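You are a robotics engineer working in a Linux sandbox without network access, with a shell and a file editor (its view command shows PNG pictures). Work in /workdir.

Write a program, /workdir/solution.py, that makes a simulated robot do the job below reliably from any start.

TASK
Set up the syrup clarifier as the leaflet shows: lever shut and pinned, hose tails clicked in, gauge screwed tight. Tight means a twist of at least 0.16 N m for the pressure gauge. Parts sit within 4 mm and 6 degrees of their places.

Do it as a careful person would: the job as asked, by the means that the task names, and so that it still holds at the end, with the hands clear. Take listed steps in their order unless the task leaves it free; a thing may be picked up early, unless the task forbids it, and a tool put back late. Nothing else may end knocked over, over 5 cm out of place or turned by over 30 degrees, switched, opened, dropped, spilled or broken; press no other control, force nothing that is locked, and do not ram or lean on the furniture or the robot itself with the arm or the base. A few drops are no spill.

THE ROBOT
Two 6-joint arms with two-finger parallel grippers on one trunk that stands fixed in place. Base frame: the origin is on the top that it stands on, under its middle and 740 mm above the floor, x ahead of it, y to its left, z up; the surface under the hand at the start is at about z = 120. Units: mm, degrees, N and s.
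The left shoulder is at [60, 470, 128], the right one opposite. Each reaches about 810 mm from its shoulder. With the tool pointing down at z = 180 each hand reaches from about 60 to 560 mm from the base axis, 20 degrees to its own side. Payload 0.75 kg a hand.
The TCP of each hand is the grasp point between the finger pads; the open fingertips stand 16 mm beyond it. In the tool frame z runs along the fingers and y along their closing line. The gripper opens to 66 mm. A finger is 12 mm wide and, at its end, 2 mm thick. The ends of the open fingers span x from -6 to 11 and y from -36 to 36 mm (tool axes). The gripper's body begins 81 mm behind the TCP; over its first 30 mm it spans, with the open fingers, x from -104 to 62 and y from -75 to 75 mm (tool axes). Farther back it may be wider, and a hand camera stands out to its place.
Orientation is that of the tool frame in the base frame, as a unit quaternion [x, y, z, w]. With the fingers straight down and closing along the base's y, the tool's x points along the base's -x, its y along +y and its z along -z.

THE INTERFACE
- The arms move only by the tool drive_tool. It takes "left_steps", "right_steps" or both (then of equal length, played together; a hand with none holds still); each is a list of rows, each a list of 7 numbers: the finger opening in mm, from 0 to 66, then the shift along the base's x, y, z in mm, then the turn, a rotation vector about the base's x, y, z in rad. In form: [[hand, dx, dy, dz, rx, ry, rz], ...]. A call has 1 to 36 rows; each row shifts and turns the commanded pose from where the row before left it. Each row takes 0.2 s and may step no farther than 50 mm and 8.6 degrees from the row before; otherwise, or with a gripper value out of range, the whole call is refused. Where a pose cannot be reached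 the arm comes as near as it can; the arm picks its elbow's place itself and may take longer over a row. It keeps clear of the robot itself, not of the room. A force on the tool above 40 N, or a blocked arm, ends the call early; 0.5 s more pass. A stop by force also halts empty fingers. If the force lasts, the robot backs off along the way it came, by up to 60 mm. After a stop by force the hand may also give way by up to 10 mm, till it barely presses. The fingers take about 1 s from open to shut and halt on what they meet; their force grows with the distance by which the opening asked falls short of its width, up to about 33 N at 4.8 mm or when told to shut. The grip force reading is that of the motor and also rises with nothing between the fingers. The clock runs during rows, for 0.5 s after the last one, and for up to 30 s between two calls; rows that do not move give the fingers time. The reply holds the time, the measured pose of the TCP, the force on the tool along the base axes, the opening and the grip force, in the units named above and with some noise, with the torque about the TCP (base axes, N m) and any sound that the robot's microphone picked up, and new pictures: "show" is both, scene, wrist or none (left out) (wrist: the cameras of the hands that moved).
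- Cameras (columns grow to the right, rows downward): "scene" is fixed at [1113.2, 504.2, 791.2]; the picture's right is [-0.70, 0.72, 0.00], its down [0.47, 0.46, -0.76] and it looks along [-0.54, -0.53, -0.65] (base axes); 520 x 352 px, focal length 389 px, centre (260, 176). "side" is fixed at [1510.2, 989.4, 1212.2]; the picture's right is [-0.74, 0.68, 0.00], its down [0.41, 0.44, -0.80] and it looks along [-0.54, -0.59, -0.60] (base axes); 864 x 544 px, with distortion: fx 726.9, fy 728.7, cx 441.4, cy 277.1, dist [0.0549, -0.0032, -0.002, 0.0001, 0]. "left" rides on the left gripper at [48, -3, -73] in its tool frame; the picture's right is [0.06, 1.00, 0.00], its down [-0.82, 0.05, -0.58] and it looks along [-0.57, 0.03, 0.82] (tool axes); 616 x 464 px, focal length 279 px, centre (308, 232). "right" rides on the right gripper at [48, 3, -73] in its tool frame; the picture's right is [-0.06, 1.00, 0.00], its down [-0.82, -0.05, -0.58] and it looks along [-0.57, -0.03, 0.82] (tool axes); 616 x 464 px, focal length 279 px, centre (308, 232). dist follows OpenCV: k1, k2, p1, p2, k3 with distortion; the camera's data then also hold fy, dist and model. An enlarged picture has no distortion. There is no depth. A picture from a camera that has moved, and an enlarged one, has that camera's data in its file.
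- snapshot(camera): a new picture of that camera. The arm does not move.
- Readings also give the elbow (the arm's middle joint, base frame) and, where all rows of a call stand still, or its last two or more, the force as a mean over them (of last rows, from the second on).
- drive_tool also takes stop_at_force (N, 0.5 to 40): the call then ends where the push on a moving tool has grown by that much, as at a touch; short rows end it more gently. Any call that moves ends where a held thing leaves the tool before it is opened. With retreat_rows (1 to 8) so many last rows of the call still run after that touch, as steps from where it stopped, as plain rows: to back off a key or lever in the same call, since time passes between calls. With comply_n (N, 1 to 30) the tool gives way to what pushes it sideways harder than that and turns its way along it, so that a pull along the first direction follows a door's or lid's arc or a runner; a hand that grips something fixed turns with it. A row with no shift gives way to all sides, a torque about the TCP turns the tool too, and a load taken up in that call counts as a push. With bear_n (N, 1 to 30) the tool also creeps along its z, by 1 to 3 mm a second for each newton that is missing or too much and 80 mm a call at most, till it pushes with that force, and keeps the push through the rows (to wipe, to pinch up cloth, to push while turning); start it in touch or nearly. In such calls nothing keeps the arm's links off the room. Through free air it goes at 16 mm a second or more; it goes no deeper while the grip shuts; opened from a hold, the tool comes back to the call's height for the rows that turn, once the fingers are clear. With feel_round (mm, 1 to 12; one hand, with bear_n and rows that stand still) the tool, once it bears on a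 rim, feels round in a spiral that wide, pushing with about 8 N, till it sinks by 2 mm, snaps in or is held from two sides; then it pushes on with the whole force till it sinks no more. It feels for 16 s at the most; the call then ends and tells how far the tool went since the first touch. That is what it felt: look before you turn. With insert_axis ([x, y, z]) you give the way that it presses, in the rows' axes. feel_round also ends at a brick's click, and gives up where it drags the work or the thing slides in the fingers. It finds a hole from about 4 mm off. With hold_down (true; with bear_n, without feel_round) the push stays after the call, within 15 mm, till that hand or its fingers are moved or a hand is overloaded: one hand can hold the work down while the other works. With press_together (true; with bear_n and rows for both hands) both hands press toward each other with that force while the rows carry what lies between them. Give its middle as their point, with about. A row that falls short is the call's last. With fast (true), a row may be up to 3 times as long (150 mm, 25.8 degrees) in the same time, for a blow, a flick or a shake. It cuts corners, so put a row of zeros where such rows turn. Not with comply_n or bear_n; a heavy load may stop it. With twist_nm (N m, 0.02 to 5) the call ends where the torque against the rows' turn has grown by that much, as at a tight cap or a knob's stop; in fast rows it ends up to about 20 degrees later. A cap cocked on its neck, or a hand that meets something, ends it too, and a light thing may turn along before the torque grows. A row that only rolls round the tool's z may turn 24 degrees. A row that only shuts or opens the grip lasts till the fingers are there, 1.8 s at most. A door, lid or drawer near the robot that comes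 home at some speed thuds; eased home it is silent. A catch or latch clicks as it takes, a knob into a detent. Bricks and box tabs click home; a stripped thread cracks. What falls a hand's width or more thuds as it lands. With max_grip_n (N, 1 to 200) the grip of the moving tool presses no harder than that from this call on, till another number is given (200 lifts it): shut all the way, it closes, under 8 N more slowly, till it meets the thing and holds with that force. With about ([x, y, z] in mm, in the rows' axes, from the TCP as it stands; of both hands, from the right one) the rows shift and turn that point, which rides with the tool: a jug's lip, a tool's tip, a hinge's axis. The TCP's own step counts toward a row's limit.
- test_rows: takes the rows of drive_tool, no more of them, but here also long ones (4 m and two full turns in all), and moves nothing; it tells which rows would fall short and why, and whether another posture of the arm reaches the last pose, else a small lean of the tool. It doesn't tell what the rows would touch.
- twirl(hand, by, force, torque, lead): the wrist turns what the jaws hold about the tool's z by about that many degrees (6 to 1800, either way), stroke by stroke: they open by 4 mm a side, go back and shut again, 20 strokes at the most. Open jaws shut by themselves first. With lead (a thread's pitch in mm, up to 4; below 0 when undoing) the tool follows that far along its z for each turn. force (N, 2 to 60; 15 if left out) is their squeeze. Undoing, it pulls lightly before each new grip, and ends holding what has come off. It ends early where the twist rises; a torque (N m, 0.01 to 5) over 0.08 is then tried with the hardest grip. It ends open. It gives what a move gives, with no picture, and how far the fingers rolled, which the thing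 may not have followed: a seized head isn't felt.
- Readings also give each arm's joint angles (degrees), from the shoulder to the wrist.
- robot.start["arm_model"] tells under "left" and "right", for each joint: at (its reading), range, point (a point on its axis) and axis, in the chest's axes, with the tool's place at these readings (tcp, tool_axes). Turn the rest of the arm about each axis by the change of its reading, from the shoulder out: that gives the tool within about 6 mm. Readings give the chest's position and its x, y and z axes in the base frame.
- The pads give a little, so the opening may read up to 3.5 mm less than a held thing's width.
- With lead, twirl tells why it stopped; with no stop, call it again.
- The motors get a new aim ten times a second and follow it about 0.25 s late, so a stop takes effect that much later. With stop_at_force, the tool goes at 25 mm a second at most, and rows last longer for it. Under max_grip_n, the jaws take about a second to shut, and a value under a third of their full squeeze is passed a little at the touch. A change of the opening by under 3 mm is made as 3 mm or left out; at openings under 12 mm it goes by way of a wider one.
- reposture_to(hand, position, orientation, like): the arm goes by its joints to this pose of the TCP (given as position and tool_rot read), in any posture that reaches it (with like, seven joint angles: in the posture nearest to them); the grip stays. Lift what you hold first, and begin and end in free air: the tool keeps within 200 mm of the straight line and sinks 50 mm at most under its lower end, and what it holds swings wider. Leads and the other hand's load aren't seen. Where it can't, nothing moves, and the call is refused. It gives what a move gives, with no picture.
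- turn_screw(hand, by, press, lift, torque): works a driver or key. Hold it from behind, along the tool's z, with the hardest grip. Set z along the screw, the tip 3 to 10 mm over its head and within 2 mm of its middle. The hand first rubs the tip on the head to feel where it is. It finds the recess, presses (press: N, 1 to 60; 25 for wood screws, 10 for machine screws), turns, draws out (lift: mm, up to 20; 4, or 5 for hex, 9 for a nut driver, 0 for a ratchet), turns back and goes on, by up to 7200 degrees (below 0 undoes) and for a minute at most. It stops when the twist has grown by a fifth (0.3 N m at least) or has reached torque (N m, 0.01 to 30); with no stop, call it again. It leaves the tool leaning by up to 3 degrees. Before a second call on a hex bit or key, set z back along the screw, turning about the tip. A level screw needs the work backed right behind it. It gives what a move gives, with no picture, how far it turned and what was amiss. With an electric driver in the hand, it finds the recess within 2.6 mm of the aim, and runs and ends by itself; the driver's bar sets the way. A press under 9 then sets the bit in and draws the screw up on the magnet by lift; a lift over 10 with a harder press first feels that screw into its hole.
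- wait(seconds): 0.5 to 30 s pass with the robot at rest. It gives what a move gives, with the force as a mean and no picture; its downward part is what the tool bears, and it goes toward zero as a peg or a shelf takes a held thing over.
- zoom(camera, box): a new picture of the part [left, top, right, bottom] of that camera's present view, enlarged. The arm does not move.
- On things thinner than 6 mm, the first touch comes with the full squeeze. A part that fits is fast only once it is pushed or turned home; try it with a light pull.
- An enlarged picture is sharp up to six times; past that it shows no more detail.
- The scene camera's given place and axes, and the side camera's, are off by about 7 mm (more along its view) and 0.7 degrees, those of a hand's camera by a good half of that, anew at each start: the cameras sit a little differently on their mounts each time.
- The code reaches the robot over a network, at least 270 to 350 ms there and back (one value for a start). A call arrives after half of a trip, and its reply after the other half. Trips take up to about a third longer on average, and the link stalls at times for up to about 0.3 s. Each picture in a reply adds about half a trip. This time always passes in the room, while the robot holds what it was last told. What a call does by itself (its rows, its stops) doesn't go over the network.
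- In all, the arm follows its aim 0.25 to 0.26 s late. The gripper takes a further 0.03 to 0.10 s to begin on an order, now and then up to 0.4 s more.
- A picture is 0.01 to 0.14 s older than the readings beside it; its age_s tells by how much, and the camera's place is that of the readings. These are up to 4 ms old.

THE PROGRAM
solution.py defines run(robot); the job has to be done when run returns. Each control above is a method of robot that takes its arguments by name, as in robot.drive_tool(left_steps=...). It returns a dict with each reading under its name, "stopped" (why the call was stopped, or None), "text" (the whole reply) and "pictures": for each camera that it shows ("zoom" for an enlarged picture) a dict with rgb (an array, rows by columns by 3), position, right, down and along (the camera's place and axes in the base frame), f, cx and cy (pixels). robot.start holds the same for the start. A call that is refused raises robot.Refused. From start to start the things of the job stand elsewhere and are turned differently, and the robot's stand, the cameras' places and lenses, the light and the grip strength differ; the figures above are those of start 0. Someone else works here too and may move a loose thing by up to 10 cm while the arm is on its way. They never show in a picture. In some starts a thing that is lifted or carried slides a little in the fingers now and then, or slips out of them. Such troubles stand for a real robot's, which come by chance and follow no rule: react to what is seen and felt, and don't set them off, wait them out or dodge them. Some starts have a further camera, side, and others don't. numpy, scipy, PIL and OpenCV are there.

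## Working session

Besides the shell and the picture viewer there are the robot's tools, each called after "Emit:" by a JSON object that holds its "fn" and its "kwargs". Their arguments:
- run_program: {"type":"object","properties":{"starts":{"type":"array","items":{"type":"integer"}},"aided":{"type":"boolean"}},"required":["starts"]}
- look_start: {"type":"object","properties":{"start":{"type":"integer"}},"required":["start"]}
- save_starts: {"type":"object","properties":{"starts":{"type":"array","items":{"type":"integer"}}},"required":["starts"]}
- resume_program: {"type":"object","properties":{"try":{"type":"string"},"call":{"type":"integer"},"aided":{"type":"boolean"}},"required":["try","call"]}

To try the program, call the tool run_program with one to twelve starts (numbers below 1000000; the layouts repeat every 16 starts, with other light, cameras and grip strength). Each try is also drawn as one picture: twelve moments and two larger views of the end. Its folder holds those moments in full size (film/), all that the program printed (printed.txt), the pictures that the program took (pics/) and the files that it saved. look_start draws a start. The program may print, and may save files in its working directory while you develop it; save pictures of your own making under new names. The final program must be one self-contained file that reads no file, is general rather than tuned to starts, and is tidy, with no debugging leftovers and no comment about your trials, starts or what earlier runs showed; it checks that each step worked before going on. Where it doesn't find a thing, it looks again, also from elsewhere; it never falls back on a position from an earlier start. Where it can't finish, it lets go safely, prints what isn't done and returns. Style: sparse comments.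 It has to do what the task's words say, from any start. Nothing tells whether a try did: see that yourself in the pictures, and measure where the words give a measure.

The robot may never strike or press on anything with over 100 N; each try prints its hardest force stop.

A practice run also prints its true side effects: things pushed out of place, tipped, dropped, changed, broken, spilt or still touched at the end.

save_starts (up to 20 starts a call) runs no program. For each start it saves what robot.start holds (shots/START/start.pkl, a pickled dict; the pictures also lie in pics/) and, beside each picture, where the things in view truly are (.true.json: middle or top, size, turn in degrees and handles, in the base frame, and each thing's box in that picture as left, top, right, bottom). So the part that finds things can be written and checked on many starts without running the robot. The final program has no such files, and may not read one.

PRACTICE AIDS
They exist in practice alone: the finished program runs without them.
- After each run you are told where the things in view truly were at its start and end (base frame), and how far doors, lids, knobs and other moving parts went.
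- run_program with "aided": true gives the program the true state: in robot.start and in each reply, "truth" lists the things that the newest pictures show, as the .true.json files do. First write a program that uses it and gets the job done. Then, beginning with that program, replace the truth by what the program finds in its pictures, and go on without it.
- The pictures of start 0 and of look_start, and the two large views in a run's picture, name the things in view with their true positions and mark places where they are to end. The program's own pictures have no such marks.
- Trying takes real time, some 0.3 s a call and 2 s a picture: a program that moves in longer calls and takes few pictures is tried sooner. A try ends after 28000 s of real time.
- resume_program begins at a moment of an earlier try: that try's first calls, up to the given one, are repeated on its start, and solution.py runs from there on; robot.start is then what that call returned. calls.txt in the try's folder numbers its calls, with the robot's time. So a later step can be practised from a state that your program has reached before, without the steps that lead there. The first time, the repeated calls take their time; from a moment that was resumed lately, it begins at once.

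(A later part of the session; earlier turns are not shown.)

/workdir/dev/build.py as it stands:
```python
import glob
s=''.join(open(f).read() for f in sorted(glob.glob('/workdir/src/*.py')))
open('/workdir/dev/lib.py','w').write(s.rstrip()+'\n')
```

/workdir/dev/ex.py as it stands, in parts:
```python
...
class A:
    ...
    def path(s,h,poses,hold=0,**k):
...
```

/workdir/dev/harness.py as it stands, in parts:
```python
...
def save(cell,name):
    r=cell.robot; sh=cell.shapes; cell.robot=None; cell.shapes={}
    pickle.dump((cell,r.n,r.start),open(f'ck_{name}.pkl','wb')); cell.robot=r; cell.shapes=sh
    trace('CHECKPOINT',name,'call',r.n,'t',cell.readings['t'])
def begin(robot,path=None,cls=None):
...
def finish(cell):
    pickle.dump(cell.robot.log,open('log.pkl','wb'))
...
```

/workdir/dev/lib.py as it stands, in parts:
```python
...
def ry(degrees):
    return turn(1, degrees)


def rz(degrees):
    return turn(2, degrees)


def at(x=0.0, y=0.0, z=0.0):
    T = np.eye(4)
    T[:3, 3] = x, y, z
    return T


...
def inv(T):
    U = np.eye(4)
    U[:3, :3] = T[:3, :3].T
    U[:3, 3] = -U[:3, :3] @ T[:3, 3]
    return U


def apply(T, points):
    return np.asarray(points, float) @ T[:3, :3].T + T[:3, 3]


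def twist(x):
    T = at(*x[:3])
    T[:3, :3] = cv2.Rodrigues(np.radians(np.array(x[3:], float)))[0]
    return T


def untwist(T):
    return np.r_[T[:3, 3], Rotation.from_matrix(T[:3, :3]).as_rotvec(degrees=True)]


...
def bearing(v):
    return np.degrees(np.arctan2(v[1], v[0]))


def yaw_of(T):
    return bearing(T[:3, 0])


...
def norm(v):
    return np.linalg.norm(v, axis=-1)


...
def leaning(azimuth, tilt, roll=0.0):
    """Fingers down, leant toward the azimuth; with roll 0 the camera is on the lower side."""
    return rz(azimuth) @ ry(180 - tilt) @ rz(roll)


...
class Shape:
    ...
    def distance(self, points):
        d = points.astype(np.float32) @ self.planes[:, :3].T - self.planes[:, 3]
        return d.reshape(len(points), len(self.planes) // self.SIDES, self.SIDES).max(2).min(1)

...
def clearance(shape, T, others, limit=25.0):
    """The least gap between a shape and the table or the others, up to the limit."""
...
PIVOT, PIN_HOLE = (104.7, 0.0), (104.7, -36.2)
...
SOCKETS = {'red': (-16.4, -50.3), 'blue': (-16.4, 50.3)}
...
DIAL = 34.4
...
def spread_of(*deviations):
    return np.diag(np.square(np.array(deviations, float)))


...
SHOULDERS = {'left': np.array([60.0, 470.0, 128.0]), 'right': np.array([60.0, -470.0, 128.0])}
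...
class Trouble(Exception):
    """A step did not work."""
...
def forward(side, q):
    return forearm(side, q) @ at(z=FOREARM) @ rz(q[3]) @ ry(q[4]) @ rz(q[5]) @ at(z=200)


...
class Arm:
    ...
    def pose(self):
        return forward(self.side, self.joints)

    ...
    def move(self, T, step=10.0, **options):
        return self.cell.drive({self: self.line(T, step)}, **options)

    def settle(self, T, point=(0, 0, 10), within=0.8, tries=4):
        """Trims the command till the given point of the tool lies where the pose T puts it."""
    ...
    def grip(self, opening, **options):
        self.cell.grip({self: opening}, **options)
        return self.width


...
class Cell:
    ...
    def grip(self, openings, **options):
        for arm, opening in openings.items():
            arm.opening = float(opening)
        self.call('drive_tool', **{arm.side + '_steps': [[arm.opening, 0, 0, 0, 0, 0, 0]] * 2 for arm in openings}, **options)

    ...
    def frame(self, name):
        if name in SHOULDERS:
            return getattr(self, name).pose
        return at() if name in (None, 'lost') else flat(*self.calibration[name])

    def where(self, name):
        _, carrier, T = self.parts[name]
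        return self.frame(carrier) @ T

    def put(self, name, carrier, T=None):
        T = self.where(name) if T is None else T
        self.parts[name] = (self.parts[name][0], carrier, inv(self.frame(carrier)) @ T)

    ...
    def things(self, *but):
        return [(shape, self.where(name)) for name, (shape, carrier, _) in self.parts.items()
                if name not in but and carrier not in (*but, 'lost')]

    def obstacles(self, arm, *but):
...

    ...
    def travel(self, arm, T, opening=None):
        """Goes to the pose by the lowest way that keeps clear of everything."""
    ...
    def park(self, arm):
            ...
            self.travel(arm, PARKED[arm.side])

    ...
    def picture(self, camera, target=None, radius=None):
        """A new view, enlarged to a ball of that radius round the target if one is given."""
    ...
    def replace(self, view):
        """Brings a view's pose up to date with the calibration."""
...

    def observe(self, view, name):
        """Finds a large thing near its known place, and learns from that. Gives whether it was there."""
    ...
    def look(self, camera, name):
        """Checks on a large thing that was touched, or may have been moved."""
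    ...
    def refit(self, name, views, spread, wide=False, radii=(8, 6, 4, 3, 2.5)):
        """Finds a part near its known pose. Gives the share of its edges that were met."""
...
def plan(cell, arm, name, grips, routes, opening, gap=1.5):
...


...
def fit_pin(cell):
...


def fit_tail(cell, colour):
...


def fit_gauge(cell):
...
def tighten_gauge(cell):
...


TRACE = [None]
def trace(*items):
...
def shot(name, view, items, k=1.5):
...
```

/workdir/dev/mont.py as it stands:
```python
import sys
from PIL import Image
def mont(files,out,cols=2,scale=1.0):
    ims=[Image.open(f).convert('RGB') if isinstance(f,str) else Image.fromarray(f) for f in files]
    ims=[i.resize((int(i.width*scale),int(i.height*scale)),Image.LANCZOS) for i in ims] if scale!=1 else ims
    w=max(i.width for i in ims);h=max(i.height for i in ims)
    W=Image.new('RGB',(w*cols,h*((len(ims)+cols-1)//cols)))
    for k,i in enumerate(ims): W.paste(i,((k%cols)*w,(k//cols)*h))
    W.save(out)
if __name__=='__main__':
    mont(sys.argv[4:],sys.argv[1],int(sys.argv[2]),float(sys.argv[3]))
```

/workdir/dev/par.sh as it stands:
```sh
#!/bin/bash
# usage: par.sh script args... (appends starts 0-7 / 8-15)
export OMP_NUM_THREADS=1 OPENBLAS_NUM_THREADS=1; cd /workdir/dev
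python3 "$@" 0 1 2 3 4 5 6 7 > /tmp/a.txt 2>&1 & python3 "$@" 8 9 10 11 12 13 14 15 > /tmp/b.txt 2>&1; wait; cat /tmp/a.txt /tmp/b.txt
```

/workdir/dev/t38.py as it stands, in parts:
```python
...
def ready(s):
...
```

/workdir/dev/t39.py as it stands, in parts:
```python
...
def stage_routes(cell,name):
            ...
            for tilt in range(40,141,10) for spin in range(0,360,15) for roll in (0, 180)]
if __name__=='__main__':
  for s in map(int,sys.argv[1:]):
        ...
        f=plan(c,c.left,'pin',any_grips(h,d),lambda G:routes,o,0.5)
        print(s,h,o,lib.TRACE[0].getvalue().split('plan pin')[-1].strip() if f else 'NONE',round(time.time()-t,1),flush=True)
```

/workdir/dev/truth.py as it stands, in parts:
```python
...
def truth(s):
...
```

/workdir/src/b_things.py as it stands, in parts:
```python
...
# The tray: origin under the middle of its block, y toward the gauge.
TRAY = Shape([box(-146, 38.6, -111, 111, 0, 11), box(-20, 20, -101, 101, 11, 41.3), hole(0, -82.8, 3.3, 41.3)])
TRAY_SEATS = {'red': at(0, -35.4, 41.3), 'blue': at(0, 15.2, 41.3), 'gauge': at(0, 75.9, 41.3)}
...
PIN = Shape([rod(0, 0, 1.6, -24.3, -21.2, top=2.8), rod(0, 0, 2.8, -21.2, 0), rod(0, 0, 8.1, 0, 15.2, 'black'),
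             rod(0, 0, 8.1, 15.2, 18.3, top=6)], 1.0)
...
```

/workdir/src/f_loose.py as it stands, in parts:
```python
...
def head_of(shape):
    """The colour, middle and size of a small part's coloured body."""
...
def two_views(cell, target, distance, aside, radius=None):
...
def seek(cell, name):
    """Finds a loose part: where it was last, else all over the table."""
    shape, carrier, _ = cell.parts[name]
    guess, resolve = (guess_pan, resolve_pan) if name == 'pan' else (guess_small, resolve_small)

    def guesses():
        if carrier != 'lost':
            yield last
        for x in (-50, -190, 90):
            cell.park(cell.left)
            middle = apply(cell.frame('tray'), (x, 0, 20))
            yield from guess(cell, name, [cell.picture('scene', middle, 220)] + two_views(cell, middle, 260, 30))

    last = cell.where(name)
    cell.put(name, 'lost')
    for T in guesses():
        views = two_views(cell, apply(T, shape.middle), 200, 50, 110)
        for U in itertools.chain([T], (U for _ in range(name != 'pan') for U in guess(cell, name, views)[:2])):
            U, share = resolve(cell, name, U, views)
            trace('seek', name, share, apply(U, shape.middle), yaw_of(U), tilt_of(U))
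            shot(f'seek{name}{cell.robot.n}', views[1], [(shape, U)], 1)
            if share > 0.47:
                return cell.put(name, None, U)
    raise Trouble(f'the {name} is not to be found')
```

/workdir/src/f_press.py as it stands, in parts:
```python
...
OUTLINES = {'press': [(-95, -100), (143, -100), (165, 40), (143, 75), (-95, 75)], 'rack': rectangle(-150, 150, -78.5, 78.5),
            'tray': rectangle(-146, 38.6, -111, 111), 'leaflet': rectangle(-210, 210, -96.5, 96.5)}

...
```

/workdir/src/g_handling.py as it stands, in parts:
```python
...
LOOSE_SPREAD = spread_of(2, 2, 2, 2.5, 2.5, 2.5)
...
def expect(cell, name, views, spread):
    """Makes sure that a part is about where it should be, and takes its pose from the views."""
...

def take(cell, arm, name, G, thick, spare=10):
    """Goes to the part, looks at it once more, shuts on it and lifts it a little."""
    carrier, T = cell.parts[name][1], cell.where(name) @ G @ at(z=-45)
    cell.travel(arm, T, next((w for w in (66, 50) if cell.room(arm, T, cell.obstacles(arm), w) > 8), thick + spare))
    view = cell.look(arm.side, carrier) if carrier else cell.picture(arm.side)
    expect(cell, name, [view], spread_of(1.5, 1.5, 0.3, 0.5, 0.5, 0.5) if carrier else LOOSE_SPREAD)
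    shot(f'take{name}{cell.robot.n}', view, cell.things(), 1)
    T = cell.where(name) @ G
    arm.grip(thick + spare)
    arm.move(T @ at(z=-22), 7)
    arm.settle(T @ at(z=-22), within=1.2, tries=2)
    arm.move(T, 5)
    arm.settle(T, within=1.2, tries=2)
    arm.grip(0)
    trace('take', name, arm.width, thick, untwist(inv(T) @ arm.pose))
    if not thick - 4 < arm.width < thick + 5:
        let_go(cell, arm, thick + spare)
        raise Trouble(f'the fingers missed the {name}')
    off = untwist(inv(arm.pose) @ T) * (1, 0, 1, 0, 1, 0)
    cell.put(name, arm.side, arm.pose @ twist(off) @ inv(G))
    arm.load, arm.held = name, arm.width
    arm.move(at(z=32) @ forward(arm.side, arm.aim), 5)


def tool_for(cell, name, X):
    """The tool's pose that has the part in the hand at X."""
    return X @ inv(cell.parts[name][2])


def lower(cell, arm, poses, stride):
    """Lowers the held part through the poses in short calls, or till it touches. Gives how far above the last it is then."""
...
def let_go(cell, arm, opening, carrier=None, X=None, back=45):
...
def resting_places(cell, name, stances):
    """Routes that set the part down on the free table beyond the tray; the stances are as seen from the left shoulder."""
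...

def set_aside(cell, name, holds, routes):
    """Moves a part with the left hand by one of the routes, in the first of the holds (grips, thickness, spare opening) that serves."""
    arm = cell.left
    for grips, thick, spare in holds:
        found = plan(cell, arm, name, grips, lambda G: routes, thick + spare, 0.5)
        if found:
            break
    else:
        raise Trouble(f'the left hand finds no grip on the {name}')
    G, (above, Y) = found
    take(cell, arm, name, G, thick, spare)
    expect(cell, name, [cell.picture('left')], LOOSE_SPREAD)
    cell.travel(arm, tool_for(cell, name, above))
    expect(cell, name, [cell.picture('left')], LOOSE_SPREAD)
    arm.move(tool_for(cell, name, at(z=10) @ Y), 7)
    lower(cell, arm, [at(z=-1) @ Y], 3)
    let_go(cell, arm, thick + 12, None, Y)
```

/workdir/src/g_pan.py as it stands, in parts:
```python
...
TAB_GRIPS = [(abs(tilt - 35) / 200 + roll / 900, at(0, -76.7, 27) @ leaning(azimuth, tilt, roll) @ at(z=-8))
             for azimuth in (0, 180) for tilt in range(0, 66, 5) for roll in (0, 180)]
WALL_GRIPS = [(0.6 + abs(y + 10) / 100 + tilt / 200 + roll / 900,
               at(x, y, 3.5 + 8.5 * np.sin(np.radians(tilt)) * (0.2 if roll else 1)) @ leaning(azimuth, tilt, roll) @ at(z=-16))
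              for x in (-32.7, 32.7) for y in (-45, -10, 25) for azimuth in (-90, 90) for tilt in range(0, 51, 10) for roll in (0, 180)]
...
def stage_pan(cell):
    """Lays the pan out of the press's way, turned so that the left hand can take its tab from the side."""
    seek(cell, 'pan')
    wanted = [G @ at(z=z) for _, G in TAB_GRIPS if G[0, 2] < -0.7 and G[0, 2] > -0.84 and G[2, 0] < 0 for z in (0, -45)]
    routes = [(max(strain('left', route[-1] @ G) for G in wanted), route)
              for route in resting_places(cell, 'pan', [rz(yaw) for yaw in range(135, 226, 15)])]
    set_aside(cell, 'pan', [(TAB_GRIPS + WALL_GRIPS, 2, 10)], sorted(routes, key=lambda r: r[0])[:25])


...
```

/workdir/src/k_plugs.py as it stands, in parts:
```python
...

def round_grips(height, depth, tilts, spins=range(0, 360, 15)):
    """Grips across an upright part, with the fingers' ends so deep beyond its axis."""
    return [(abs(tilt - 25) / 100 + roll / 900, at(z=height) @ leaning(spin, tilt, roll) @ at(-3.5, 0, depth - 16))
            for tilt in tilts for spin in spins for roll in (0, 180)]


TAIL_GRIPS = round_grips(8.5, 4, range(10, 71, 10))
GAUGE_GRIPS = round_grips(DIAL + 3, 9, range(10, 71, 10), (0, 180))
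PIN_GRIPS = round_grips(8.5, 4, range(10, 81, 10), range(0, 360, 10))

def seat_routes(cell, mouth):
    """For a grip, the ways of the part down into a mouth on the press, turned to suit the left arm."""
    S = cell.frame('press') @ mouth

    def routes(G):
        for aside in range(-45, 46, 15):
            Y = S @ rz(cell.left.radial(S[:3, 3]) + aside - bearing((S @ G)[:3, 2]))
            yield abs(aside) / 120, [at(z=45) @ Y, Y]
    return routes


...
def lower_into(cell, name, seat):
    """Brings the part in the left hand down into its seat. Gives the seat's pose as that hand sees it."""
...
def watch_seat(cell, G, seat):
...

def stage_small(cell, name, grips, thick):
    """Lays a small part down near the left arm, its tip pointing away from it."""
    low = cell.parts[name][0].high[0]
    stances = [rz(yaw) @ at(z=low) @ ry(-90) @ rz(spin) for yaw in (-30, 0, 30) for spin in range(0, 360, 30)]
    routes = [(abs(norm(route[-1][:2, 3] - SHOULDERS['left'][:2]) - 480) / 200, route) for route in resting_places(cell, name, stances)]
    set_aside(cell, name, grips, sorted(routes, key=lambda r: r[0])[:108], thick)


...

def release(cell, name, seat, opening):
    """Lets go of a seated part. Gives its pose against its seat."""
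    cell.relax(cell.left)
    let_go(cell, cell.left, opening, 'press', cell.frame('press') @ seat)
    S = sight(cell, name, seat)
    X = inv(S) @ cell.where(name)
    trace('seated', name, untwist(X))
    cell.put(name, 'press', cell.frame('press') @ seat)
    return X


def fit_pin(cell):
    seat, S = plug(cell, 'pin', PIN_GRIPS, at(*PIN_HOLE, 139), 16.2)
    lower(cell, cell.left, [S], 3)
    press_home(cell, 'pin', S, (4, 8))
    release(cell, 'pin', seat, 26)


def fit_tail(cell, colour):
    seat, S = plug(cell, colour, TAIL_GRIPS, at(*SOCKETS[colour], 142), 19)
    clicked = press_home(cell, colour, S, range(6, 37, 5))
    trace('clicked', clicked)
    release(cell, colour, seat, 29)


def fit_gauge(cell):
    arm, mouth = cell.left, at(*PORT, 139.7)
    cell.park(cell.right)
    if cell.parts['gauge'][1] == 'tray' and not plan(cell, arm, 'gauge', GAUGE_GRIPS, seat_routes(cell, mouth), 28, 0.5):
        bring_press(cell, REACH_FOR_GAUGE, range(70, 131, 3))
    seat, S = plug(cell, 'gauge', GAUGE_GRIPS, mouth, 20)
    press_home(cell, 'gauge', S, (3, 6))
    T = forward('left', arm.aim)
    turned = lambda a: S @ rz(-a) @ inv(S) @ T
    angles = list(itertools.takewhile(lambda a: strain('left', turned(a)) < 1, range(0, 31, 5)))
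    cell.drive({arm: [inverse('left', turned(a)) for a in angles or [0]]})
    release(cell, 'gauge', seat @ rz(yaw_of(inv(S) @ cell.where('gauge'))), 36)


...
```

```bash
cd /workdir; sed -i 's/box(-146, 38.6, -111, 111, 0, 11)/box(-146, 45.4, -111, 111, 0, 11)/' src/b_things.py; sed -i 's/rectangle(-146, 38.6, -111, 111)/rectangle(-146, 45.4, -111, 111)/' src/f_press.py; python3 dev/build.py; cd dev; cat > t41.py <<'EOF'
from t39 import *
def across(height,depth,tilts=range(40,141,10),spins=range(0,360,10)):
    return [(abs(tilt - 90) / 100 + roll / 900, at(z=height) @ leaning(spin, tilt, roll) @ at(-3.5, 0, depth - 16)) for tilt in tilts for spin in spins for roll in (0, 180)]
if __name__=='__main__':
  for s in map(int,sys.argv[1:]):
    if s not in (0,1,2,10,13,15): continue
    c,D=ready(s); c.parts['tray']=(TRAY,'tray',at()); c.shapes={}
    X=c.where('pin'); c.put('pin','lost')
    ok=[c.observe(v,'tray') for v in D['pin']]
    for v in D['pin']: c.replace(v)
    c.put('pin',None,X); sh=c.refit('pin',D['pin'],spread_of(3,3,3,3,3,3),radii=(16,12,8,6,4,3,2.5)); X=c.where('pin')
    print(s,ok,round(sh,2),apply(inv(c.frame('tray'))@X,[(0,0,8.5),(0,0,-24)]).round(1).tolist(),'clear',round(clearance(PIN,X,c.things('pin')),1))
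    routes=stage_routes(c,'pin')
    for h,d,o in ((8.5,4,26),(-10,4,15),(8.5,2,22),(8.5,-1,21),(8.5,-4,19)):
        t=time.time(); lib.TRACE[0]=io.StringIO()
        f=plan(c,c.left,'pin',across(h,d),lambda G:routes,o,0.5)
        print('  ',h,d,o,lib.TRACE[0].getvalue().split('plan pin')[-1].strip() if f else 'NONE',round(time.time()-t,1),flush=True)
EOF
./par.sh t41.py
```

```text
0 [True, True] 0.74 [[33.9, -35.6, 19.2], [38.0, -67.8, 19.1]] clear 0.1
   8.5 4 26 NONE 3.0
   -10 4 15 0.41 tilts 27.78 22.27 grip [-11.72  -4.27  -9.18] [ 0.88  0.32 -0.34] to [542.3  490.74   8.1 ] 2.5
   8.5 2 22 0.36 tilts 31.37 17.96 grip [-12.47  -7.2    7.48] [ 0.85  0.49 -0.17] to [542.3  490.74   8.1 ] 2.7
   8.5 -1 21 0.35 tilts 22.13 26.81 grip [-16.3   -5.93   8.01] [ 0.93  0.34 -0.17] to [542.3  490.74   8.1 ] 2.7
   8.5 -4 19 0.33 tilts 48.24 31.47 grip [-11.93 -10.01  21.53] [ 0.66  0.56 -0.5 ] to [542.3  490.74   8.1 ] 2.7
1 [True, True] 0.62 [[-0.9, -132.0, 8.5], [6.8, -101.6, 17.0]] clear -0.7
   8.5 4 26 NONE 1.5
   -10 4 15 NONE 1.9
   8.5 2 22 1.48 tilts 29.32 41.03 grip [-12.19   4.44   2.18] [ 0.72 -0.26  0.64] to [519.06 537.71   8.1 ] 1.5
   8.5 -1 21 1.44 tilts 41.14 41.03 grip [-11.7    9.82   0.25] [ 0.59 -0.49  0.64] to [519.06 537.71   8.1 ] 1.5
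   8.5 -4 19 1.41 tilts 48.24 41.03 grip [-11.29  13.46  -1.67] [ 0.49 -0.59  0.64] to [519.06 537.71   8.1 ] 1.5
2 [True, True] 0.73 [[-41.2, -121.2, 9.9], [-36.7, -91.4, 22.1]] clear -0.8
   8.5 4 26 1.31 tilts 18.91 30.38 grip [-11.41   4.15   5.53] [ 0.81 -0.3   0.5 ] to [550.55 424.88   8.1 ] 2.2
   -10 4 15 NONE 2.3
   8.5 2 22 1.32 tilts 18.91 31.47 grip [-13.04   4.75   4.53] [ 0.81 -0.3   0.5 ] to [550.55 424.88   8.1 ] 2.2
   8.5 -1 21 1.31 tilts 18.91 31.47 grip [-15.48   5.63   3.03] [ 0.81 -0.3   0.5 ] to [550.55 424.88   8.1 ] 2.3
   8.5 -4 19 1.31 tilts 18.91 31.47 grip [-17.92   6.52   1.53] [ 0.81 -0.3   0.5 ] to [550.55 424.88   8.1 ] 2.2
10 [True, True] 0.76 [[35.0, 48.4, 19.0], [60.6, 68.5, 19.0]] clear -0.1
   8.5 4 26 0.85 tilts 31.46 30.38 grip [-11.96   2.11   5.53] [ 0.85 -0.15  0.5 ] to [524.67 500.22   8.1 ] 3.7
   -10 4 15 0.11 tilts 19.92 20.0 grip [-11.28   4.1   -6.5 ] [ 0.94 -0.34  0.  ] to [524.67 500.22   8.1 ] 3.6
   8.5 2 22 0.25 tilts 22.2 22.27 grip [-13.53   4.92   9.52] [ 0.93 -0.34  0.17] to [524.67 500.22   8.1 ] 3.5
   8.5 -1 21 0.25 tilts 22.2 22.27 grip [-16.3    5.93   8.99] [ 0.93 -0.34  0.17] to [524.67 500.22   8.1 ] 3.6
   8.5 -4 19 0.25 tilts 22.2 22.27 grip [-19.08   6.94   8.47] [ 0.93 -0.34  0.17] to [524.67 500.22   8.1 ] 3.5
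13 [True, True] 0.75 [[-42.7, -122.3, 8.2], [-74.2, -114.3, 8.2]] clear 0.1
   8.5 4 26 NONE 2.8
   -10 4 15 NONE 2.7
   8.5 2 22 NONE 2.8
   8.5 -1 21 NONE 2.8
   8.5 -4 19 NONE 2.8
15 [True, True] 0.68 [[33.1, 5.9, 18.6], [22.7, 36.7, 19.1]] clear -0.6
   8.5 4 26 NONE 3.7
   -10 4 15 NONE 3.9
   8.5 2 22 NONE 3.6
   8.5 -1 21 0.02 tilts 39.58 20.0 grip [-13.02  10.93  12.  ] [ 0.77 -0.64  0.  ] to [535.91 383.59   8.1 ] 3.2
   8.5 -4 19 0.02 tilts 49.57 25.0 grip [-12.86  15.32  12.  ] [ 0.64 -0.77  0.  ] to [535.91 383.59   8.1 ] 3.2
```

Emit:
{"fn": "save_starts", "kwargs": {"starts": [16,17,18,29,31,20,26,45]}}

```text
shots/16: start.pkl, pics/000_scene.true.json, pics/000_right.true.json, pics/000_left.true.json, pics/000_side.true.json
shots/17: start.pkl, pics/000_scene.true.json, pics/000_right.true.json, pics/000_left.true.json, pics/000_side.true.json
shots/18: start.pkl, pics/000_scene.true.json, pics/000_right.true.json, pics/000_left.true.json, pics/000_side.true.json
shots/29: start.pkl, pics/000_scene.true.json, pics/000_right.true.json, pics/000_left.true.json, pics/000_side.true.json
shots/31: start.pkl, pics/000_scene.true.json, pics/000_right.true.json, pics/000_left.true.json, pics/000_side.true.json
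shots/20: start.pkl, pics/000_scene.true.json, pics/000_right.true.json, pics/000_left.true.json, pics/000_side.true.json
shots/26: start.pkl, pics/000_scene.true.json, pics/000_right.true.json, pics/000_left.true.json, pics/000_side.true.json
shots/45: start.pkl, pics/000_scene.true.json, pics/000_right.true.json, pics/000_left.true.json, pics/000_side.true.json
```

```bash
cd /workdir/dev; python3 - <<'EOF'
from truth import *
for s in (16,17,18,29,45,31,20,26):
    for k in (s%16,s):
        d=truth(k); print(k,*[(d[n]['centre'],d[n]['yaw'],d[n].get('tilt')) for n in ('lock pin','drip pan','syrup clarifier')])
EOF
```

```text
0 ([622.0, 363.0, 19.0], -98.0, 90) ([501.0, 220.0, 31.0], 44.0, 0) ([540.0, 5.0, 71.0], 90.0, 0)
16 ([622.0, 363.0, 19.0], -98.0, 90) ([501.0, 220.0, 31.0], 44.0, 0) ([540.0, 5.0, 71.0], 90.0, 0)
1 ([682.0, 353.0, 12.0], 33.0, 102) ([537.0, 241.0, 31.0], -79.0, 0) ([536.0, 46.0, 71.0], 168.0, 0)
17 ([682.0, 353.0, 12.0], 33.0, 102) ([537.0, 241.0, 31.0], -79.0, 0) ([536.0, 46.0, 71.0], 168.0, 0)
2 ([591.0, 286.0, 14.0], 81.0, 111) ([459.0, 250.0, 31.0], -81.0, 0) ([497.0, 32.0, 71.0], -19.0, 0)
18 ([591.0, 286.0, 14.0], 81.0, 111) ([459.0, 250.0, 31.0], -81.0, 0) ([497.0, 32.0, 71.0], -19.0, 0)
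13 ([645.0, 345.0, 8.0], 170.0, 90) ([604.0, 236.0, 29.0], -96.0, 11) ([541.0, 54.0, 71.0], 93.0, 0)
29 ([645.0, 345.0, 8.0], 170.0, 90) ([604.0, 236.0, 29.0], -96.0, 11) ([541.0, 54.0, 71.0], 93.0, 0)
13 ([645.0, 345.0, 8.0], 170.0, 90) ([604.0, 236.0, 29.0], -96.0, 11) ([541.0, 54.0, 71.0], 93.0, 0)
45 ([645.0, 345.0, 8.0], 170.0, 90) ([604.0, 236.0, 29.0], -96.0, 11) ([541.0, 54.0, 71.0], 93.0, 0)
15 ([502.0, 323.0, 19.0], 114.0, 90) ([645.0, 151.0, 30.0], -85.0, 19) ([557.0, -43.0, 71.0], 24.0, 0)
31 ([502.0, 322.0, 19.0], 114.0, 90) ([645.0, 151.0, 30.0], -85.0, 19) ([557.0, -43.0, 71.0], 24.0, 0)
4 ([637.0, 345.0, 21.0], -139.0, 0) ([506.0, 162.0, 31.0], -123.0, 0) ([513.0, -52.0, 71.0], 94.0, 0)
20 ([637.0, 345.0, 21.0], -139.0, 0) ([506.0, 162.0, 31.0], -123.0, 0) ([513.0, -52.0, 71.0], 94.0, 0)
10 ([516.0, 358.0, 19.0], 27.0, 90) ([545.0, 211.0, 31.0], 79.0, 0) ([528.0, 4.0, 71.0], 166.0, 0)
26 ([516.0, 358.0, 19.0], 27.0, 90) ([545.0, 210.0, 31.0], 79.0, 0) ([528.0, 4.0, 71.0], 166.0, 0)
```

```bash
cd /workdir && python3 - <<'EOF'
p='src/g_handling.py'; s=open(p).read()
old=s[s.index('def take('):s.index('def tool_for(')]
new='''def approach(cell, arm, name, G, opening):
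    """Goes to the part, looks at it once more and brings the open fingers to it."""
    carrier, T = cell.parts[name][1], cell.where(name) @ G @ at(z=-45)
    cell.travel(arm, T, next((w for w in (66, 50) if cell.room(arm, T, cell.obstacles(arm), w) > 8), opening))
    view = cell.look(arm.side, carrier) if carrier else cell.picture(arm.side)
    expect(cell, name, [view], spread_of(1.5, 1.5, 0.3, 0.5, 0.5, 0.5) if carrier else LOOSE_SPREAD)
    shot(f'take{name}{cell.robot.n}', view, cell.things(), 1)
    T = cell.where(name) @ G
    arm.grip(opening)
    for goal, step in ((T @ at(z=-22), 7), (T, 5)):
        arm.move(goal, step)
        arm.settle(goal, within=1.2, tries=2)
    return T


def take(cell, arm, name, G, thick, spare=10):
    """Shuts on the part and lifts it a little."""
    T = approach(cell, arm, name, G, thick + spare)
    arm.grip(0)
    trace('take', name, arm.width, thick, untwist(inv(T) @ arm.pose))
    if not thick - 4 < arm.width < thick + 5:
        let_go(cell, arm, thick + spare)
        raise Trouble(f'the fingers missed the {name}')
    off = untwist(inv(arm.pose) @ T) * (1, 0, 1, 0, 1, 0)
    cell.put(name, arm.side, arm.pose @ twist(off) @ inv(G))
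    arm.load, arm.held = name, arm.width
    arm.move(at(z=32) @ forward(arm.side, arm.aim), 5)


'''
s=s.replace(old,new)
old=s[s.index('def set_aside('):]
new='''def set_aside(cell, name, grips, routes, thick, spare=10):
    """Moves a part with the left hand by one of the routes. Gives whether there was a grip for that."""
    arm = cell.left
    found = plan(cell, arm, name, grips, lambda G: routes, thick + spare, 0.5)
    if found:
        G, (above, Y) = found
        take(cell, arm, name, G, thick, spare)
        expect(cell, name, [cell.picture('left')], LOOSE_SPREAD)
        cell.travel(arm, tool_for(cell, name, above))
        expect(cell, name, [cell.picture('left')], LOOSE_SPREAD)
        arm.move(tool_for(cell, name, at(z=10) @ Y), 7)
        lower(cell, arm, [at(z=-1) @ Y], 3)
        let_go(cell, arm, thick + 12, None, Y)
    return bool(found)


'''
s=s.replace(old,new); open(p,'w').write(s)

p='src/g_pan.py'; s=open(p).read()
s=s.replace("    set_aside(cell, 'pan', [(TAB_GRIPS + WALL_GRIPS, 2, 10)], sorted(routes, key=lambda r: r[0])[:25])","    if not set_aside(cell, 'pan', TAB_GRIPS + WALL_GRIPS, sorted(routes, key=lambda r: r[0])[:25], 2):\n        raise Trouble('the left hand finds no grip on the pan')")
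open(p,'w').write(s)

p='src/f_loose.py'; s=open(p).read()
s=s.replace("""        views = two_views(cell, apply(T, shape.middle), 200, 50, 110)
""","""        views = two_views(cell, apply(T, shape.middle), 200, 50, 110)
        if clearance(shape, at(z=20) @ T, [(TRAY, at(z=20) @ cell.frame('tray'))], 20) < 15:
            for view in views:
                cell.observe(view, 'tray')
            views = [cell.replace(view) for view in views]
""")
open(p,'w').write(s)

p='src/k_plugs.py'; s=open(p).read()
old=s[s.index('def round_grips('):s.index('def seat_routes(')]
new='''def round_grips(height, depth, tilts, spins=range(0, 360, 10), best=25):
    """Grips across a part's axis, with the fingers' ends so deep beyond it."""
    return [(abs(tilt - best) / 100 + roll / 900, at(z=height) @ leaning(spin, tilt, roll) @ at(-3.5, 0, depth - 16))
            for tilt in tilts for spin in spins for roll in (0, 180)]


def holds_on(name, tilts, best):
    """The ways to hold a small part, best first: grips, thickness and spare opening."""
    if name == 'gauge':
        return [(round_grips(DIAL + 3, 9, tilts, (0, 180), best), 20, 10), (round_grips(DIAL, 6, tilts, (90, 270), best), 41.8, 10)]
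    thick = 2 * cell_free_radius(name)
    return [(round_grips(8.5, depth, tilts, best=best), thick, spare) for depth, spare in ((4, 10), (2, 6))]


'''.replace("2 * cell_free_radius(name)","16.2 if name == 'pin' else 19")
s=s.replace(old,new)
old=s[s.index('def stage_small('):s.index('def release(')]
new='''def roll_out(cell, name):
    """Two fingertips on top of a part that lies against something draw it a little way into the open."""
    arm, X, radius = cell.left, cell.where(name), cell.parts[name][0].high[0]
    middle, across = apply(X, head_of(cell.parts[name][0])[1]), rz(bearing(X[:3, 2]) + 90)[:3, 0]
    room = lambda v: min(shape.distance(apply(inv(T), [middle + v]))[0] for shape, T in cell.things(name))
    shift = at(*max((8 * across, -8 * across), key=room))
    grips = round_grips(head_of(cell.parts[name][0])[1][2], -0.67 * radius, range(40, 141, 10), best=90)
    found = plan(cell, arm, name, [(cost - 3 * (X @ G)[2, 2] * -1, G) for cost, G in grips], lambda G: [(0, [shift @ X])], 1.5 * radius, 0.5)
    if not found:
        raise Trouble(f'the left hand finds no grip on the {name}')
    T = approach(cell, arm, name, found[0], 1.5 * radius)
    for goal in (at(z=-2.5) @ T, at(z=-2.5) @ shift @ T, at(z=5) @ shift @ T):
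        arm.move(goal, 2)
        trace('   roll', arm.pose[:3, 3] - T[:3, 3], arm.force)
    arm.move(shift @ T @ at(z=-45))
    cell.put(name, None, shift @ X)


def stage_small(cell, name):
    """Lays a small part down near the left arm, its tip pointing away from it; if it is too hemmed in, gives it more room."""
    shape = cell.parts[name][0]
    spins = (90, 270) if name == 'gauge' else range(0, 360, 15)
    stances = [rz(yaw) @ at(z=shape.high[1]) @ ry(-90) @ rz(spin) for yaw in (-30, 0, 30) for spin in spins]
    routes = [(abs(norm(route[-1][:2, 3] - SHOULDERS['left'][:2]) - 480) / 200, route) for route in resting_places(cell, name, stances)]
    routes = sorted(routes, key=lambda r: r[0])[:144]
    if not any(set_aside(cell, name, grips, routes, *sizes) for grips, *sizes in holds_on(name, range(40, 141, 10), 90)):
        roll_out(cell, name)


def choose_plug(cell, name, mouth):
    """A grip in which the part can go straight into its seat, with that seat, the thickness and the spare opening; or None."""
    for grips, thick, spare in holds_on(name, range(10, 81, 10), 25)[:None if name == 'gauge' else 1]:
        found = plan(cell, cell.left, name, grips, seat_routes(cell, mouth), thick + spare, 0.5)
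        if found:
            return found[0], inv(cell.frame('press')) @ found[1][-1], thick, spare
    return None


def plug(cell, name, mouth):
    """Takes a part and lowers it into its seat. Gives the seat on the press and its pose as the left hand sees it."""
    cell.park(cell.right)
    for _ in range(5):
        if cell.parts[name][1] != 'tray':
            seek(cell, name)
        found = choose_plug(cell, name, mouth)
        if found:
            G, seat, thick, spare = found
            watch_seat(cell, G, seat)
            take(cell, cell.left, name, G, thick, spare)
            return seat, lower_into(cell, name, seat)
        stage_small(cell, name)
    raise Trouble(f'the left hand finds no grip on the {name}')


'''.replace("cost - 3 * (X @ G)[2, 2] * -1","cost + 6 * (X @ G)[2, 2]")
s=s.replace(old,new)
s=s.replace("plug(cell, 'pin', PIN_GRIPS, at(*PIN_HOLE, 139), 16.2)","plug(cell, 'pin', at(*apply(cell.parts['lever'][2], (36.2, 0, 139))))")
s=s.replace("plug(cell, colour, TAIL_GRIPS, at(*SOCKETS[colour], 142), 19)","plug(cell, colour, at(*SOCKETS[colour], 142))")
s=s.replace("not plan(cell, arm, 'gauge', GAUGE_GRIPS, seat_routes(cell, mouth), 28, 0.5)","not choose_plug(cell, 'gauge', mouth)")
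s=s.replace("plug(cell, 'gauge', GAUGE_GRIPS, mouth, 20)","plug(cell, 'gauge', mouth)")
s=s.replace("release(cell, 'gauge', seat @ rz(yaw_of(inv(S) @ cell.where('gauge'))), 36)","release(cell, 'gauge', seat @ rz(yaw_of(inv(S) @ cell.where('gauge'))))")
s=s.replace("release(cell, 'pin', seat, 26)","release(cell, 'pin', seat)").replace("release(cell, colour, seat, 29)","release(cell, colour, seat)")
s=s.replace("def release(cell, name, seat, opening):","def release(cell, name, seat):").replace("let_go(cell, cell.left, opening, 'press', cell.frame('press') @ seat)","let_go(cell, cell.left, cell.left.width + 13, 'press', cell.frame('press') @ seat)")
open(p,'w').write(s)
EOF
python3 dev/build.py; cat runs/032_start0/calls.txt | tail -8
```

```text
533 1014.3 s drive_tool
534 1016.1 s drive_tool
535 1019.2 s drive_tool
536 1019.4 s snapshot
537 1024.7 s drive_tool
538 1025.0 s zoom
539 1030.4 s drive_tool
540 1030.7 s zoom
```

```bash
cd /workdir && cat > solution.py <<'EOF'
import sys; sys.path.insert(0,'/workdir/dev')
from harness import *
def run(robot):
    c=begin(robot,'/workdir/runs/032_start0/ck_lever.pkl')
    try:
        fit_pin(c); save(c,'pin')
        fit_tail(c,'red'); fit_tail(c,'blue'); save(c,'tails')
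        fit_gauge(c); save(c,'gauge')
        tighten_gauge(c)
    except Trouble as e: print('TROUBLE',e)
    finally: finish(c)
EOF
```

```text
(no output)
```

Emit:
{"fn": "resume_program", "kwargs": {"try": "032_start0", "call": 536}}

```text
start 0: the program ran to its end; ended at 1875 s after 563 calls; force stops 0; side effects: none; picture: runs/034_start0/film.png
truly, at the start (base frame, mm): syrup clarifier middle [540.0, 5.0, 71.0], turned 90.0 degrees; filter pad middle [560.0, -176.0, 80.0], turned 90.0 degrees; hollow frame middle [560.0, -344.0, 80.0], turned 90.0 degrees; filter pad middle [560.0, -210.0, 80.0], turned 90.0 degrees; ribbed plate middle [560.0, -377.0, 80.0], turned 90.0 degrees; filter pad middle [560.0, -243.0, 80.0], turned 90.0 degrees; hollow frame middle [560.0, -310.0, 80.0], turned 90.0 degrees; filter pad middle [560.0, -277.0, 80.0], turned 90.0 degrees; end plate middle [560.0, -411.0, 80.0], turned 90.0 degrees; drip pan middle [501.0, 220.0, 31.0], turned 44.0 degrees; lock pin middle [622.0, 363.0, 19.0], turned -98.0 degrees; hose tail middle [602.0, 332.0, 53.0], turned 75.0 degrees; hose tail middle [553.0, 345.0, 53.0], turned 75.0 degrees; pressure gauge middle [495.0, 361.0, 65.0], turned 75.0 degrees; lamp battery middle [320.0, -720.0, 141.0], turned 94.0 degrees; lamp battery middle [320.0, -800.0, 141.0], turned 97.0 degrees
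truly, at the end (base frame, mm): syrup clarifier middle [467.0, 0.0, 71.0], turned 110.0 degrees; filter pad middle [444.0, 27.0, 91.0], turned 109.0 degrees; hollow frame middle [446.0, 16.0, 91.0], turned 110.0 degrees; filter pad middle [450.0, 7.0, 91.0], turned 110.0 degrees; ribbed plate middle [452.0, 0.0, 91.0], turned 110.0 degrees; filter pad middle [454.0, -6.0, 91.0], turned 110.0 degrees; hollow frame middle [460.0, -15.0, 91.0], turned 110.0 degrees; filter pad middle [462.0, -25.0, 91.0], turned 110.0 degrees; end plate middle [440.0, 36.0, 91.0], turned 109.0 degrees; drip pan middle [471.0, 13.0, 26.0], turned 109.0 degrees; lock pin middle [462.0, 84.0, 136.0], turned 4.0 degrees; hose tail middle [516.0, -26.0, 154.0], turned 115.0 degrees; hose tail middle [422.0, -59.0, 154.0], turned 98.0 degrees; pressure gauge middle [486.0, -92.0, 163.0], turned -54.0 degrees; lamp battery middle [320.0, -720.0, 141.0], turned 94.0 degrees; lamp battery middle [320.0, -800.0, 141.0], turned 97.0 degrees
truly, parts that move: cam lever turns from 0 (shut) to 120 (open) degrees: 0 at the start, 0 to 120 on the way, 118.6 at the end
```

```bash
cd /workdir && grep -v "travel\|observe\|   turn\|     lower" runs/034_start0/trace.txt | cut -c1-200 | head -190; ls runs/034_start0 | tr '\n' ' '
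```

```text
seek pin 0.65 [627.26 358.7   19.13] -177.51 88.45
plan pin 0.39 tilts 31.25 17.96 grip [-12.47  -7.2    7.48] [ 0.85  0.49 -0.17] to [543.08 491.01   8.1 ]
refit pin 0.71 [ 0.71 -0.29  0.01 -0.26  0.14  0.11]
take pin 14.5 16.2 [-1.02 -2.59 -0.45  0.03 -0.3   0.37]
refit pin 0.85 [ 0.05 -0.86  0.52 -0.46  1.   -0.  ]
refit pin 0.8 [0.66 0.96 0.4  0.29 0.36 0.04]
seek pin 0.67 [548.67 493.05   8.06] -35.83 91.21
plan pin 0.67 tilts 41.21 50.0 grip [-6.94  0.   18.89] [ 0.77  0.   -0.64] to [464.57  81.48 139.  ]
refit pin 0.85 [-0.13  0.19  0.42  1.16 -0.55  0.06]
take pin 14.5 16.2 [ 0.19 -0.75  0.36  0.12 -0.12  0.27]
   seat left 0.57 [ 3.65  0.3   0.8   0.12 -0.28  0.04]
   seat right 0.49 [ 0.83 -1.5  -0.79 -0.21  0.04 -0.08]
refit pin 0.34 [-0.54  0.12  0.44 -0.4  -0.23  0.06]
refit pin 0.73 [-3.49  0.06 -0.09 -0.58 -0.18  0.09]
   seat left 0.57 [ 3.86  0.29  0.97  0.07 -0.24  0.07]
   seat right 0.54 [ 0.01 -0.22 -0.02 -0.21 -0.26  0.19]
refit pin 0.75 [-0.42  0.01  0.53  0.32 -0.55  0.14]
  tip [-0.42  0.5   1.87] 0.28
   seat left 0.57 [ 3.98  0.17  0.9   0.1  -0.31  0.09]
   seat right 0.52 [-0.12  0.34  0.37 -0.16 -0.24  0.19]
refit pin 0.73 [-0.2   0.02 -0.64  0.36  0.86 -0.07]
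  tip [-0.09 -0.18  1.6 ] 0.66
  push 4 [-0.58  0.83 -0.69 -0.19 -0.03  0.32] [-0.4  0.7  4.9] []
  push 8 [-0.53  0.83 -0.68 -0.32 -0.26  0.37] [ 0.8 -0.1 13. ] []
   seat left 0.56 [ 1.66 -1.02  0.72  0.02  0.05  0.25]
   seat right 0.5 [ 0.12 -0.06  0.17 -0.24 -0.28  0.12]
refit pin 0.78 [-1.92  0.61  0.62  0.02 -0.66 -0.37]
seated pin [ 0.07  0.17  0.01  0.04 -0.6  -0.62]
CHECKPOINT pin call 610 t 1155.3
plan red 0.53 tilts 50.0 50.0 grip [ 6.52  2.37 18.89] [-0.72 -0.26 -0.64] to [521.14 -28.14 142.  ]
refit red 0.91 [ 0.08  0.16 -0.13 -0.07  0.05  0.  ]
take red 17.4 19 [ 0.21  0.32  0.48 -0.19  0.1  -0.16]
   seat left 0.54 [ 2.12 -0.78 -0.08 -0.06  0.02 -0.11]
   seat right 0.5 [-0.6   1.24  1.59  0.01 -0.   -0.02]
refit red 0.58 [-0.66 -0.47  0.03  0.12  0.81  0.16]
   seat left 0.5 [ 2.7  -0.45  0.23 -0.11 -0.22  0.17]
   seat right 0.51 [-0.64  1.54  1.64  0.09 -0.04 -0.02]
refit red 0.71 [ 0.54  0.07  0.46 -0.43 -1.46 -0.02]
  tip [ 2.47 -1.04  0.45] 1.87
   seat left 0.52 [ 2.93 -0.27  0.46 -0.08 -0.25  0.17]
   seat right 0.51 [-0.83  1.6   1.79  0.06 -0.03  0.04]
refit red 0.71 [ 0.57  0.13 -0.06  0.16 -0.09 -0.14]
  tip [0.12 0.21 2.45] 0.05
   seat left 0.5 [ 1.22 -0.14 -0.34  0.03  0.07  0.05]
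   seat right 0.51 [-0.65  1.18  1.7   0.    0.02 -0.02]
refit red 0.55 [-0.97 -0.4  -0.01 -0.34  1.05  0.25]
   seat left 0.53 [ 3.22 -0.17  0.38 -0.19 -0.25  0.44]
   seat right 0.5 [-0.83  1.52  2.05  0.04 -0.07  0.06]
refit red 0.53 [ 0.94  0.71 -0.18  0.46 -0.38 -0.17]
  tip [ 0.33 -0.98 -0.64] 0.68
   seat left 0.47 [ 3.03  0.06  0.36 -0.02 -0.14 -0.07]
   seat right 0.52 [-0.99  1.53  1.99  0.07 -0.02  0.04]
refit red 0.69 [ 0.33 -0.12  0.09  0.11 -0.4  -0.2 ]
  tip [ 0.92 -0.32  3.06] 0.37
   seat left 0.47 [ 2.65 -0.38  0.21  0.03 -0.19 -0.14]
   seat right 0.52 [-0.07  0.7   1.5  -0.01 -0.16 -0.22]
refit red 0.59 [-1.14 -0.07  0.1   0.21  0.61 -0.05]
  tip [-0.72 -0.44  1.98] 0.67
   seat left 0.52 [ 2.43 -0.38  0.08 -0.16 -0.14  0.17]
   seat right 0.51 [-1.06  1.66  2.08  0.08 -0.01  0.1 ]
refit red 0.57 [ 0.2   0.03 -0.15  0.11 -0.16 -0.4 ]
  tip [ 0.03 -0.08  1.68] 0.7
  push 6 [-0.91 -0.37  1.25 -0.01 -0.06  0.21] [ 1.7 -1.9  7.8] []
  push 11 [-0.4  -0.2   1.03  0.09 -0.24  0.07] [ 1.5 -0.9 13.1] []
   call 670 SAYS heard: snap
  push 16 [ 0.69 -0.01 -0.74  0.56 -0.71  0.09] [ 2.9 -2.  16.1] ['snap']
clicked True
   seat left 0.49 [ 3.96 -1.15  0.74  0.03 -0.2   0.64]
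   seat right 0.56 [ 1.12 -0.73  1.17  0.03 -0.13  0.07]
refit red 0.18 [ 0.19 -0.55  0.07 -0.09  0.47 -0.05]
refit red 0.72 [ 3.79 -1.86  0.61 -0.4  -0.18 -1.37]
seated red [-0.2  -0.31 -0.05 -0.43  0.02 -2.02]
plan blue 0.38 tilts 50.0 50.0 grip [ 6.84  1.21 18.89] [-0.75 -0.13 -0.64] to [427.12 -63.96 142.  ]
refit blue 0.91 [-0.1  -0.01 -0.08 -0.03  0.12 -0.  ]
take blue 17.4 19 [ 1.    0.48  0.94 -0.19  0.02 -0.16]
   seat left 0.52 [ 0.93 -0.8  -0.08  0.05 -0.03  0.02]
   seat right 0.5 [-0.42  0.14  0.12  0.04  0.    0.06]
refit blue 0.59 [-0.61 -0.15 -0.32  0.68  0.06 -0.15]
   seat left 0.52 [ 0.71 -0.95  0.15  0.    0.    0.01]
   seat right 0.51 [-0.46  0.08  0.11  0.06 -0.    0.05]
refit blue 0.69 [ 0.1   0.06  0.62 -0.23 -1.15 -0.04]
  tip [ 0.12 -1.31  6.57] 0.93
   seat left 0.49 [ 1.08 -0.65 -0.24  0.09 -0.15  0.09]
   seat right 0.53 [-0.31  0.22  0.11  0.03 -0.02  0.06]
refit blue 0.74 [-0.46  0.02  0.23 -0.81  1.01 -0.42]
  tip [-0.47 -0.08  5.54] 1.68
  push 6 [-0.03  0.6   2.25 -0.44  0.17 -0.28] [ 1.8 -3.3  5.1] []
  push 11 [ 0.07  0.65  2.14 -0.15  0.17 -0.07] [ 2.8 -5.7 11.4] []
  push 16 [ 0.31  0.7   1.92 -0.26  0.06 -0.11] [ 6.3 -7.8 17.7] []
   call 714 SAYS heard: snap
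  push 21 [ 0.52  0.62  1.   -0.25 -0.14 -0.49] [  8.7 -11.4  18.8] ['snap']
clicked True
   seat left 0.54 [ 0.86  0.22  0.17  0.04  0.34 -0.01]
   seat right 0.47 [ 0.07  1.17  0.24  0.02 -0.02 -0.14]
refit blue 0.82 [ 1.72  0.41  0.32 -0.13  0.17  0.34]
seated blue [ 0.06 -0.07  0.02 -0.11 -0.17  0.36]
CHECKPOINT tails call 719 t 1332.9
plan gauge 0.87 tilts 60.0 60.0 grip [-4.31  0.   43.93] [ 0.87  0.   -0.5 ] to [494.59 -92.12 139.7 ]
plan gauge 0.87 tilts 60.0 60.0 grip [-4.31  0.   43.93] [ 0.87  0.   -0.5 ] to [494.59 -92.12 139.7 ]
refit gauge 0.75 [-0.62 -0.06 -0.14 -0.02  0.06 -0.01]
take gauge 19.1 20 [ 1.7   0.38  1.31  0.26 -0.06 -0.27]
   seat left 0.45 [-0.59  0.27  0.94 -0.01 -0.   -0.  ]
   seat right 0.49 [-0.23  1.23  1.25  0.15 -0.24  0.03]
refit gauge 0.45 [-0.38 -0.38 -0.48 -0.02  0.38 -2.  ]
refit gauge 0.45 [-0.13 -0.02  0.1   0.2   0.27 -0.45]
   seat left 0.71 [ 0.81  0.   -0.94 -0.    0.01  0.  ]
   seat right 0.55 [-0.42  1.1   1.17  0.15 -0.12 -0.  ]
refit gauge 0.48 [ 0.64  0.22 -0.42  0.32  0.38 -0.63]
refit gauge 0.57 [ 0.52  0.13 -0.45 -0.87 -1.1   2.38]
  tip [1.79 0.47 1.63] 0.7
   seat left 0.72 [ 0.99 -0.14 -1.11  0.    0.01  0.  ]
   seat right 0.51 [-0.49  1.23  1.22  0.14 -0.12  0.01]
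refit gauge 0.57 [ 0.38  0.56 -0.32  0.36 -0.72 -0.01]
  tip [0.93 0.57 3.4 ] 0.96
   seat left 0.7 [ 0.62  0.03 -0.87 -0.    0.   -0.  ]
   seat right 0.53 [-0.44  1.21  1.17  0.15 -0.11  0.01]
refit gauge 0.57 [ 0.57 -0.44 -0.63 -0.4  -0.03  0.69]
  tip [ 0.84 -2.7   2.11] 0.87
   seat left 0.6 [ 0.72 -0.07 -0.88  0.    0.01  0.  ]
   seat right 0.52 [-0.42  1.2   1.12  0.14 -0.11  0.01]
refit gauge 0.53 [-0.46  0.13  0.03  0.27 -0.08  0.35]
  tip [0.18 0.47 1.71] 0.38
  push 3 [-0.49 -0.28  1.97 -0.21 -0.27  0.23] [-1.6  2.3  7.5] []
  push 6 [-0.65 -0.29  1.9  -0.21 -0.23 -0.05] [ 1.5 -2.8 11.7] []
   call 770 SAYS the left upper arm leant on something, up to 12 N
   call 771 SAYS the left upper arm leant on something, up to 13 N
   call 772 SAYS the left upper arm leant on something, up to 12 N
   call 773 SAYS the left upper arm leant on something, up to 11 N
   seat left 0.46 [ 3.28 -0.53  0.29 -0.18 -0.15 -0.08]
   seat right 0.5 [-0.16  0.64 -0.24  0.15  0.04 -0.12]
refit gauge 0.26 [ 0.19  0.05  0.18 -0.09 -1.11  1.5 ]
refit gauge 0.58 [-1.63 -1.13  2.9  -0.32 -0.44 -1.  ]
seated gauge [ 1.2  -0.44  2.8  -0.46 -0.63 -0.92]
CHECKPOINT gauge call 775 t 1426.3
stroke 20 19.1 90 25.0
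stroke 41.8 38.9 90 25.0
stroke 20 19.1 90 25.0
stroke 41.8 39.7 90 25.0
stroke 20 19.1 90 25.0
stroke 41.8 37.7 90 25.0
stroke 20 19.1 90 25.0
stroke 41.8 40.0 90 25.0
stroke 20 19.1 90 25.0
stroke 41.8 38.9 90 25.0
stroke 20 19.1 90 25.0
stroke 41.8 40.6 90 25.0
blue691left.png blue691right.png blue697left.png blue697right.png blue703left.png blue703right.png blue719left.png blue719right.png calls.txt ck_gauge.pkl ck_pin.pkl ck_tails.pkl film film.png gauge738left.png gauge738right.png gauge744left.png gauge744right.png gauge750left.png gauge750right.png gauge756left.png gauge756right.png gauge762left.png gauge762right.png gauge775left.png gauge775right.png log.pkl pics pin581left.png pin581right.png pin587left.png pin587right.png pin593left.png pin593right.png pin610left.png pin610right.png printed.txt red626left.png red626right.png red632left.png red632right.png red636left.png red636right.png red641left.png red641right.png red647left.png red647right.png red651left.png red651right.png red657left.png red657right.png red661left.png red661right.png red675left.png red675right.png seekpin540.png seekpin565.png solution.py takeblue679.png takegauge724.png takepin542.png takepin568.png takered614.png trace.txt 
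```

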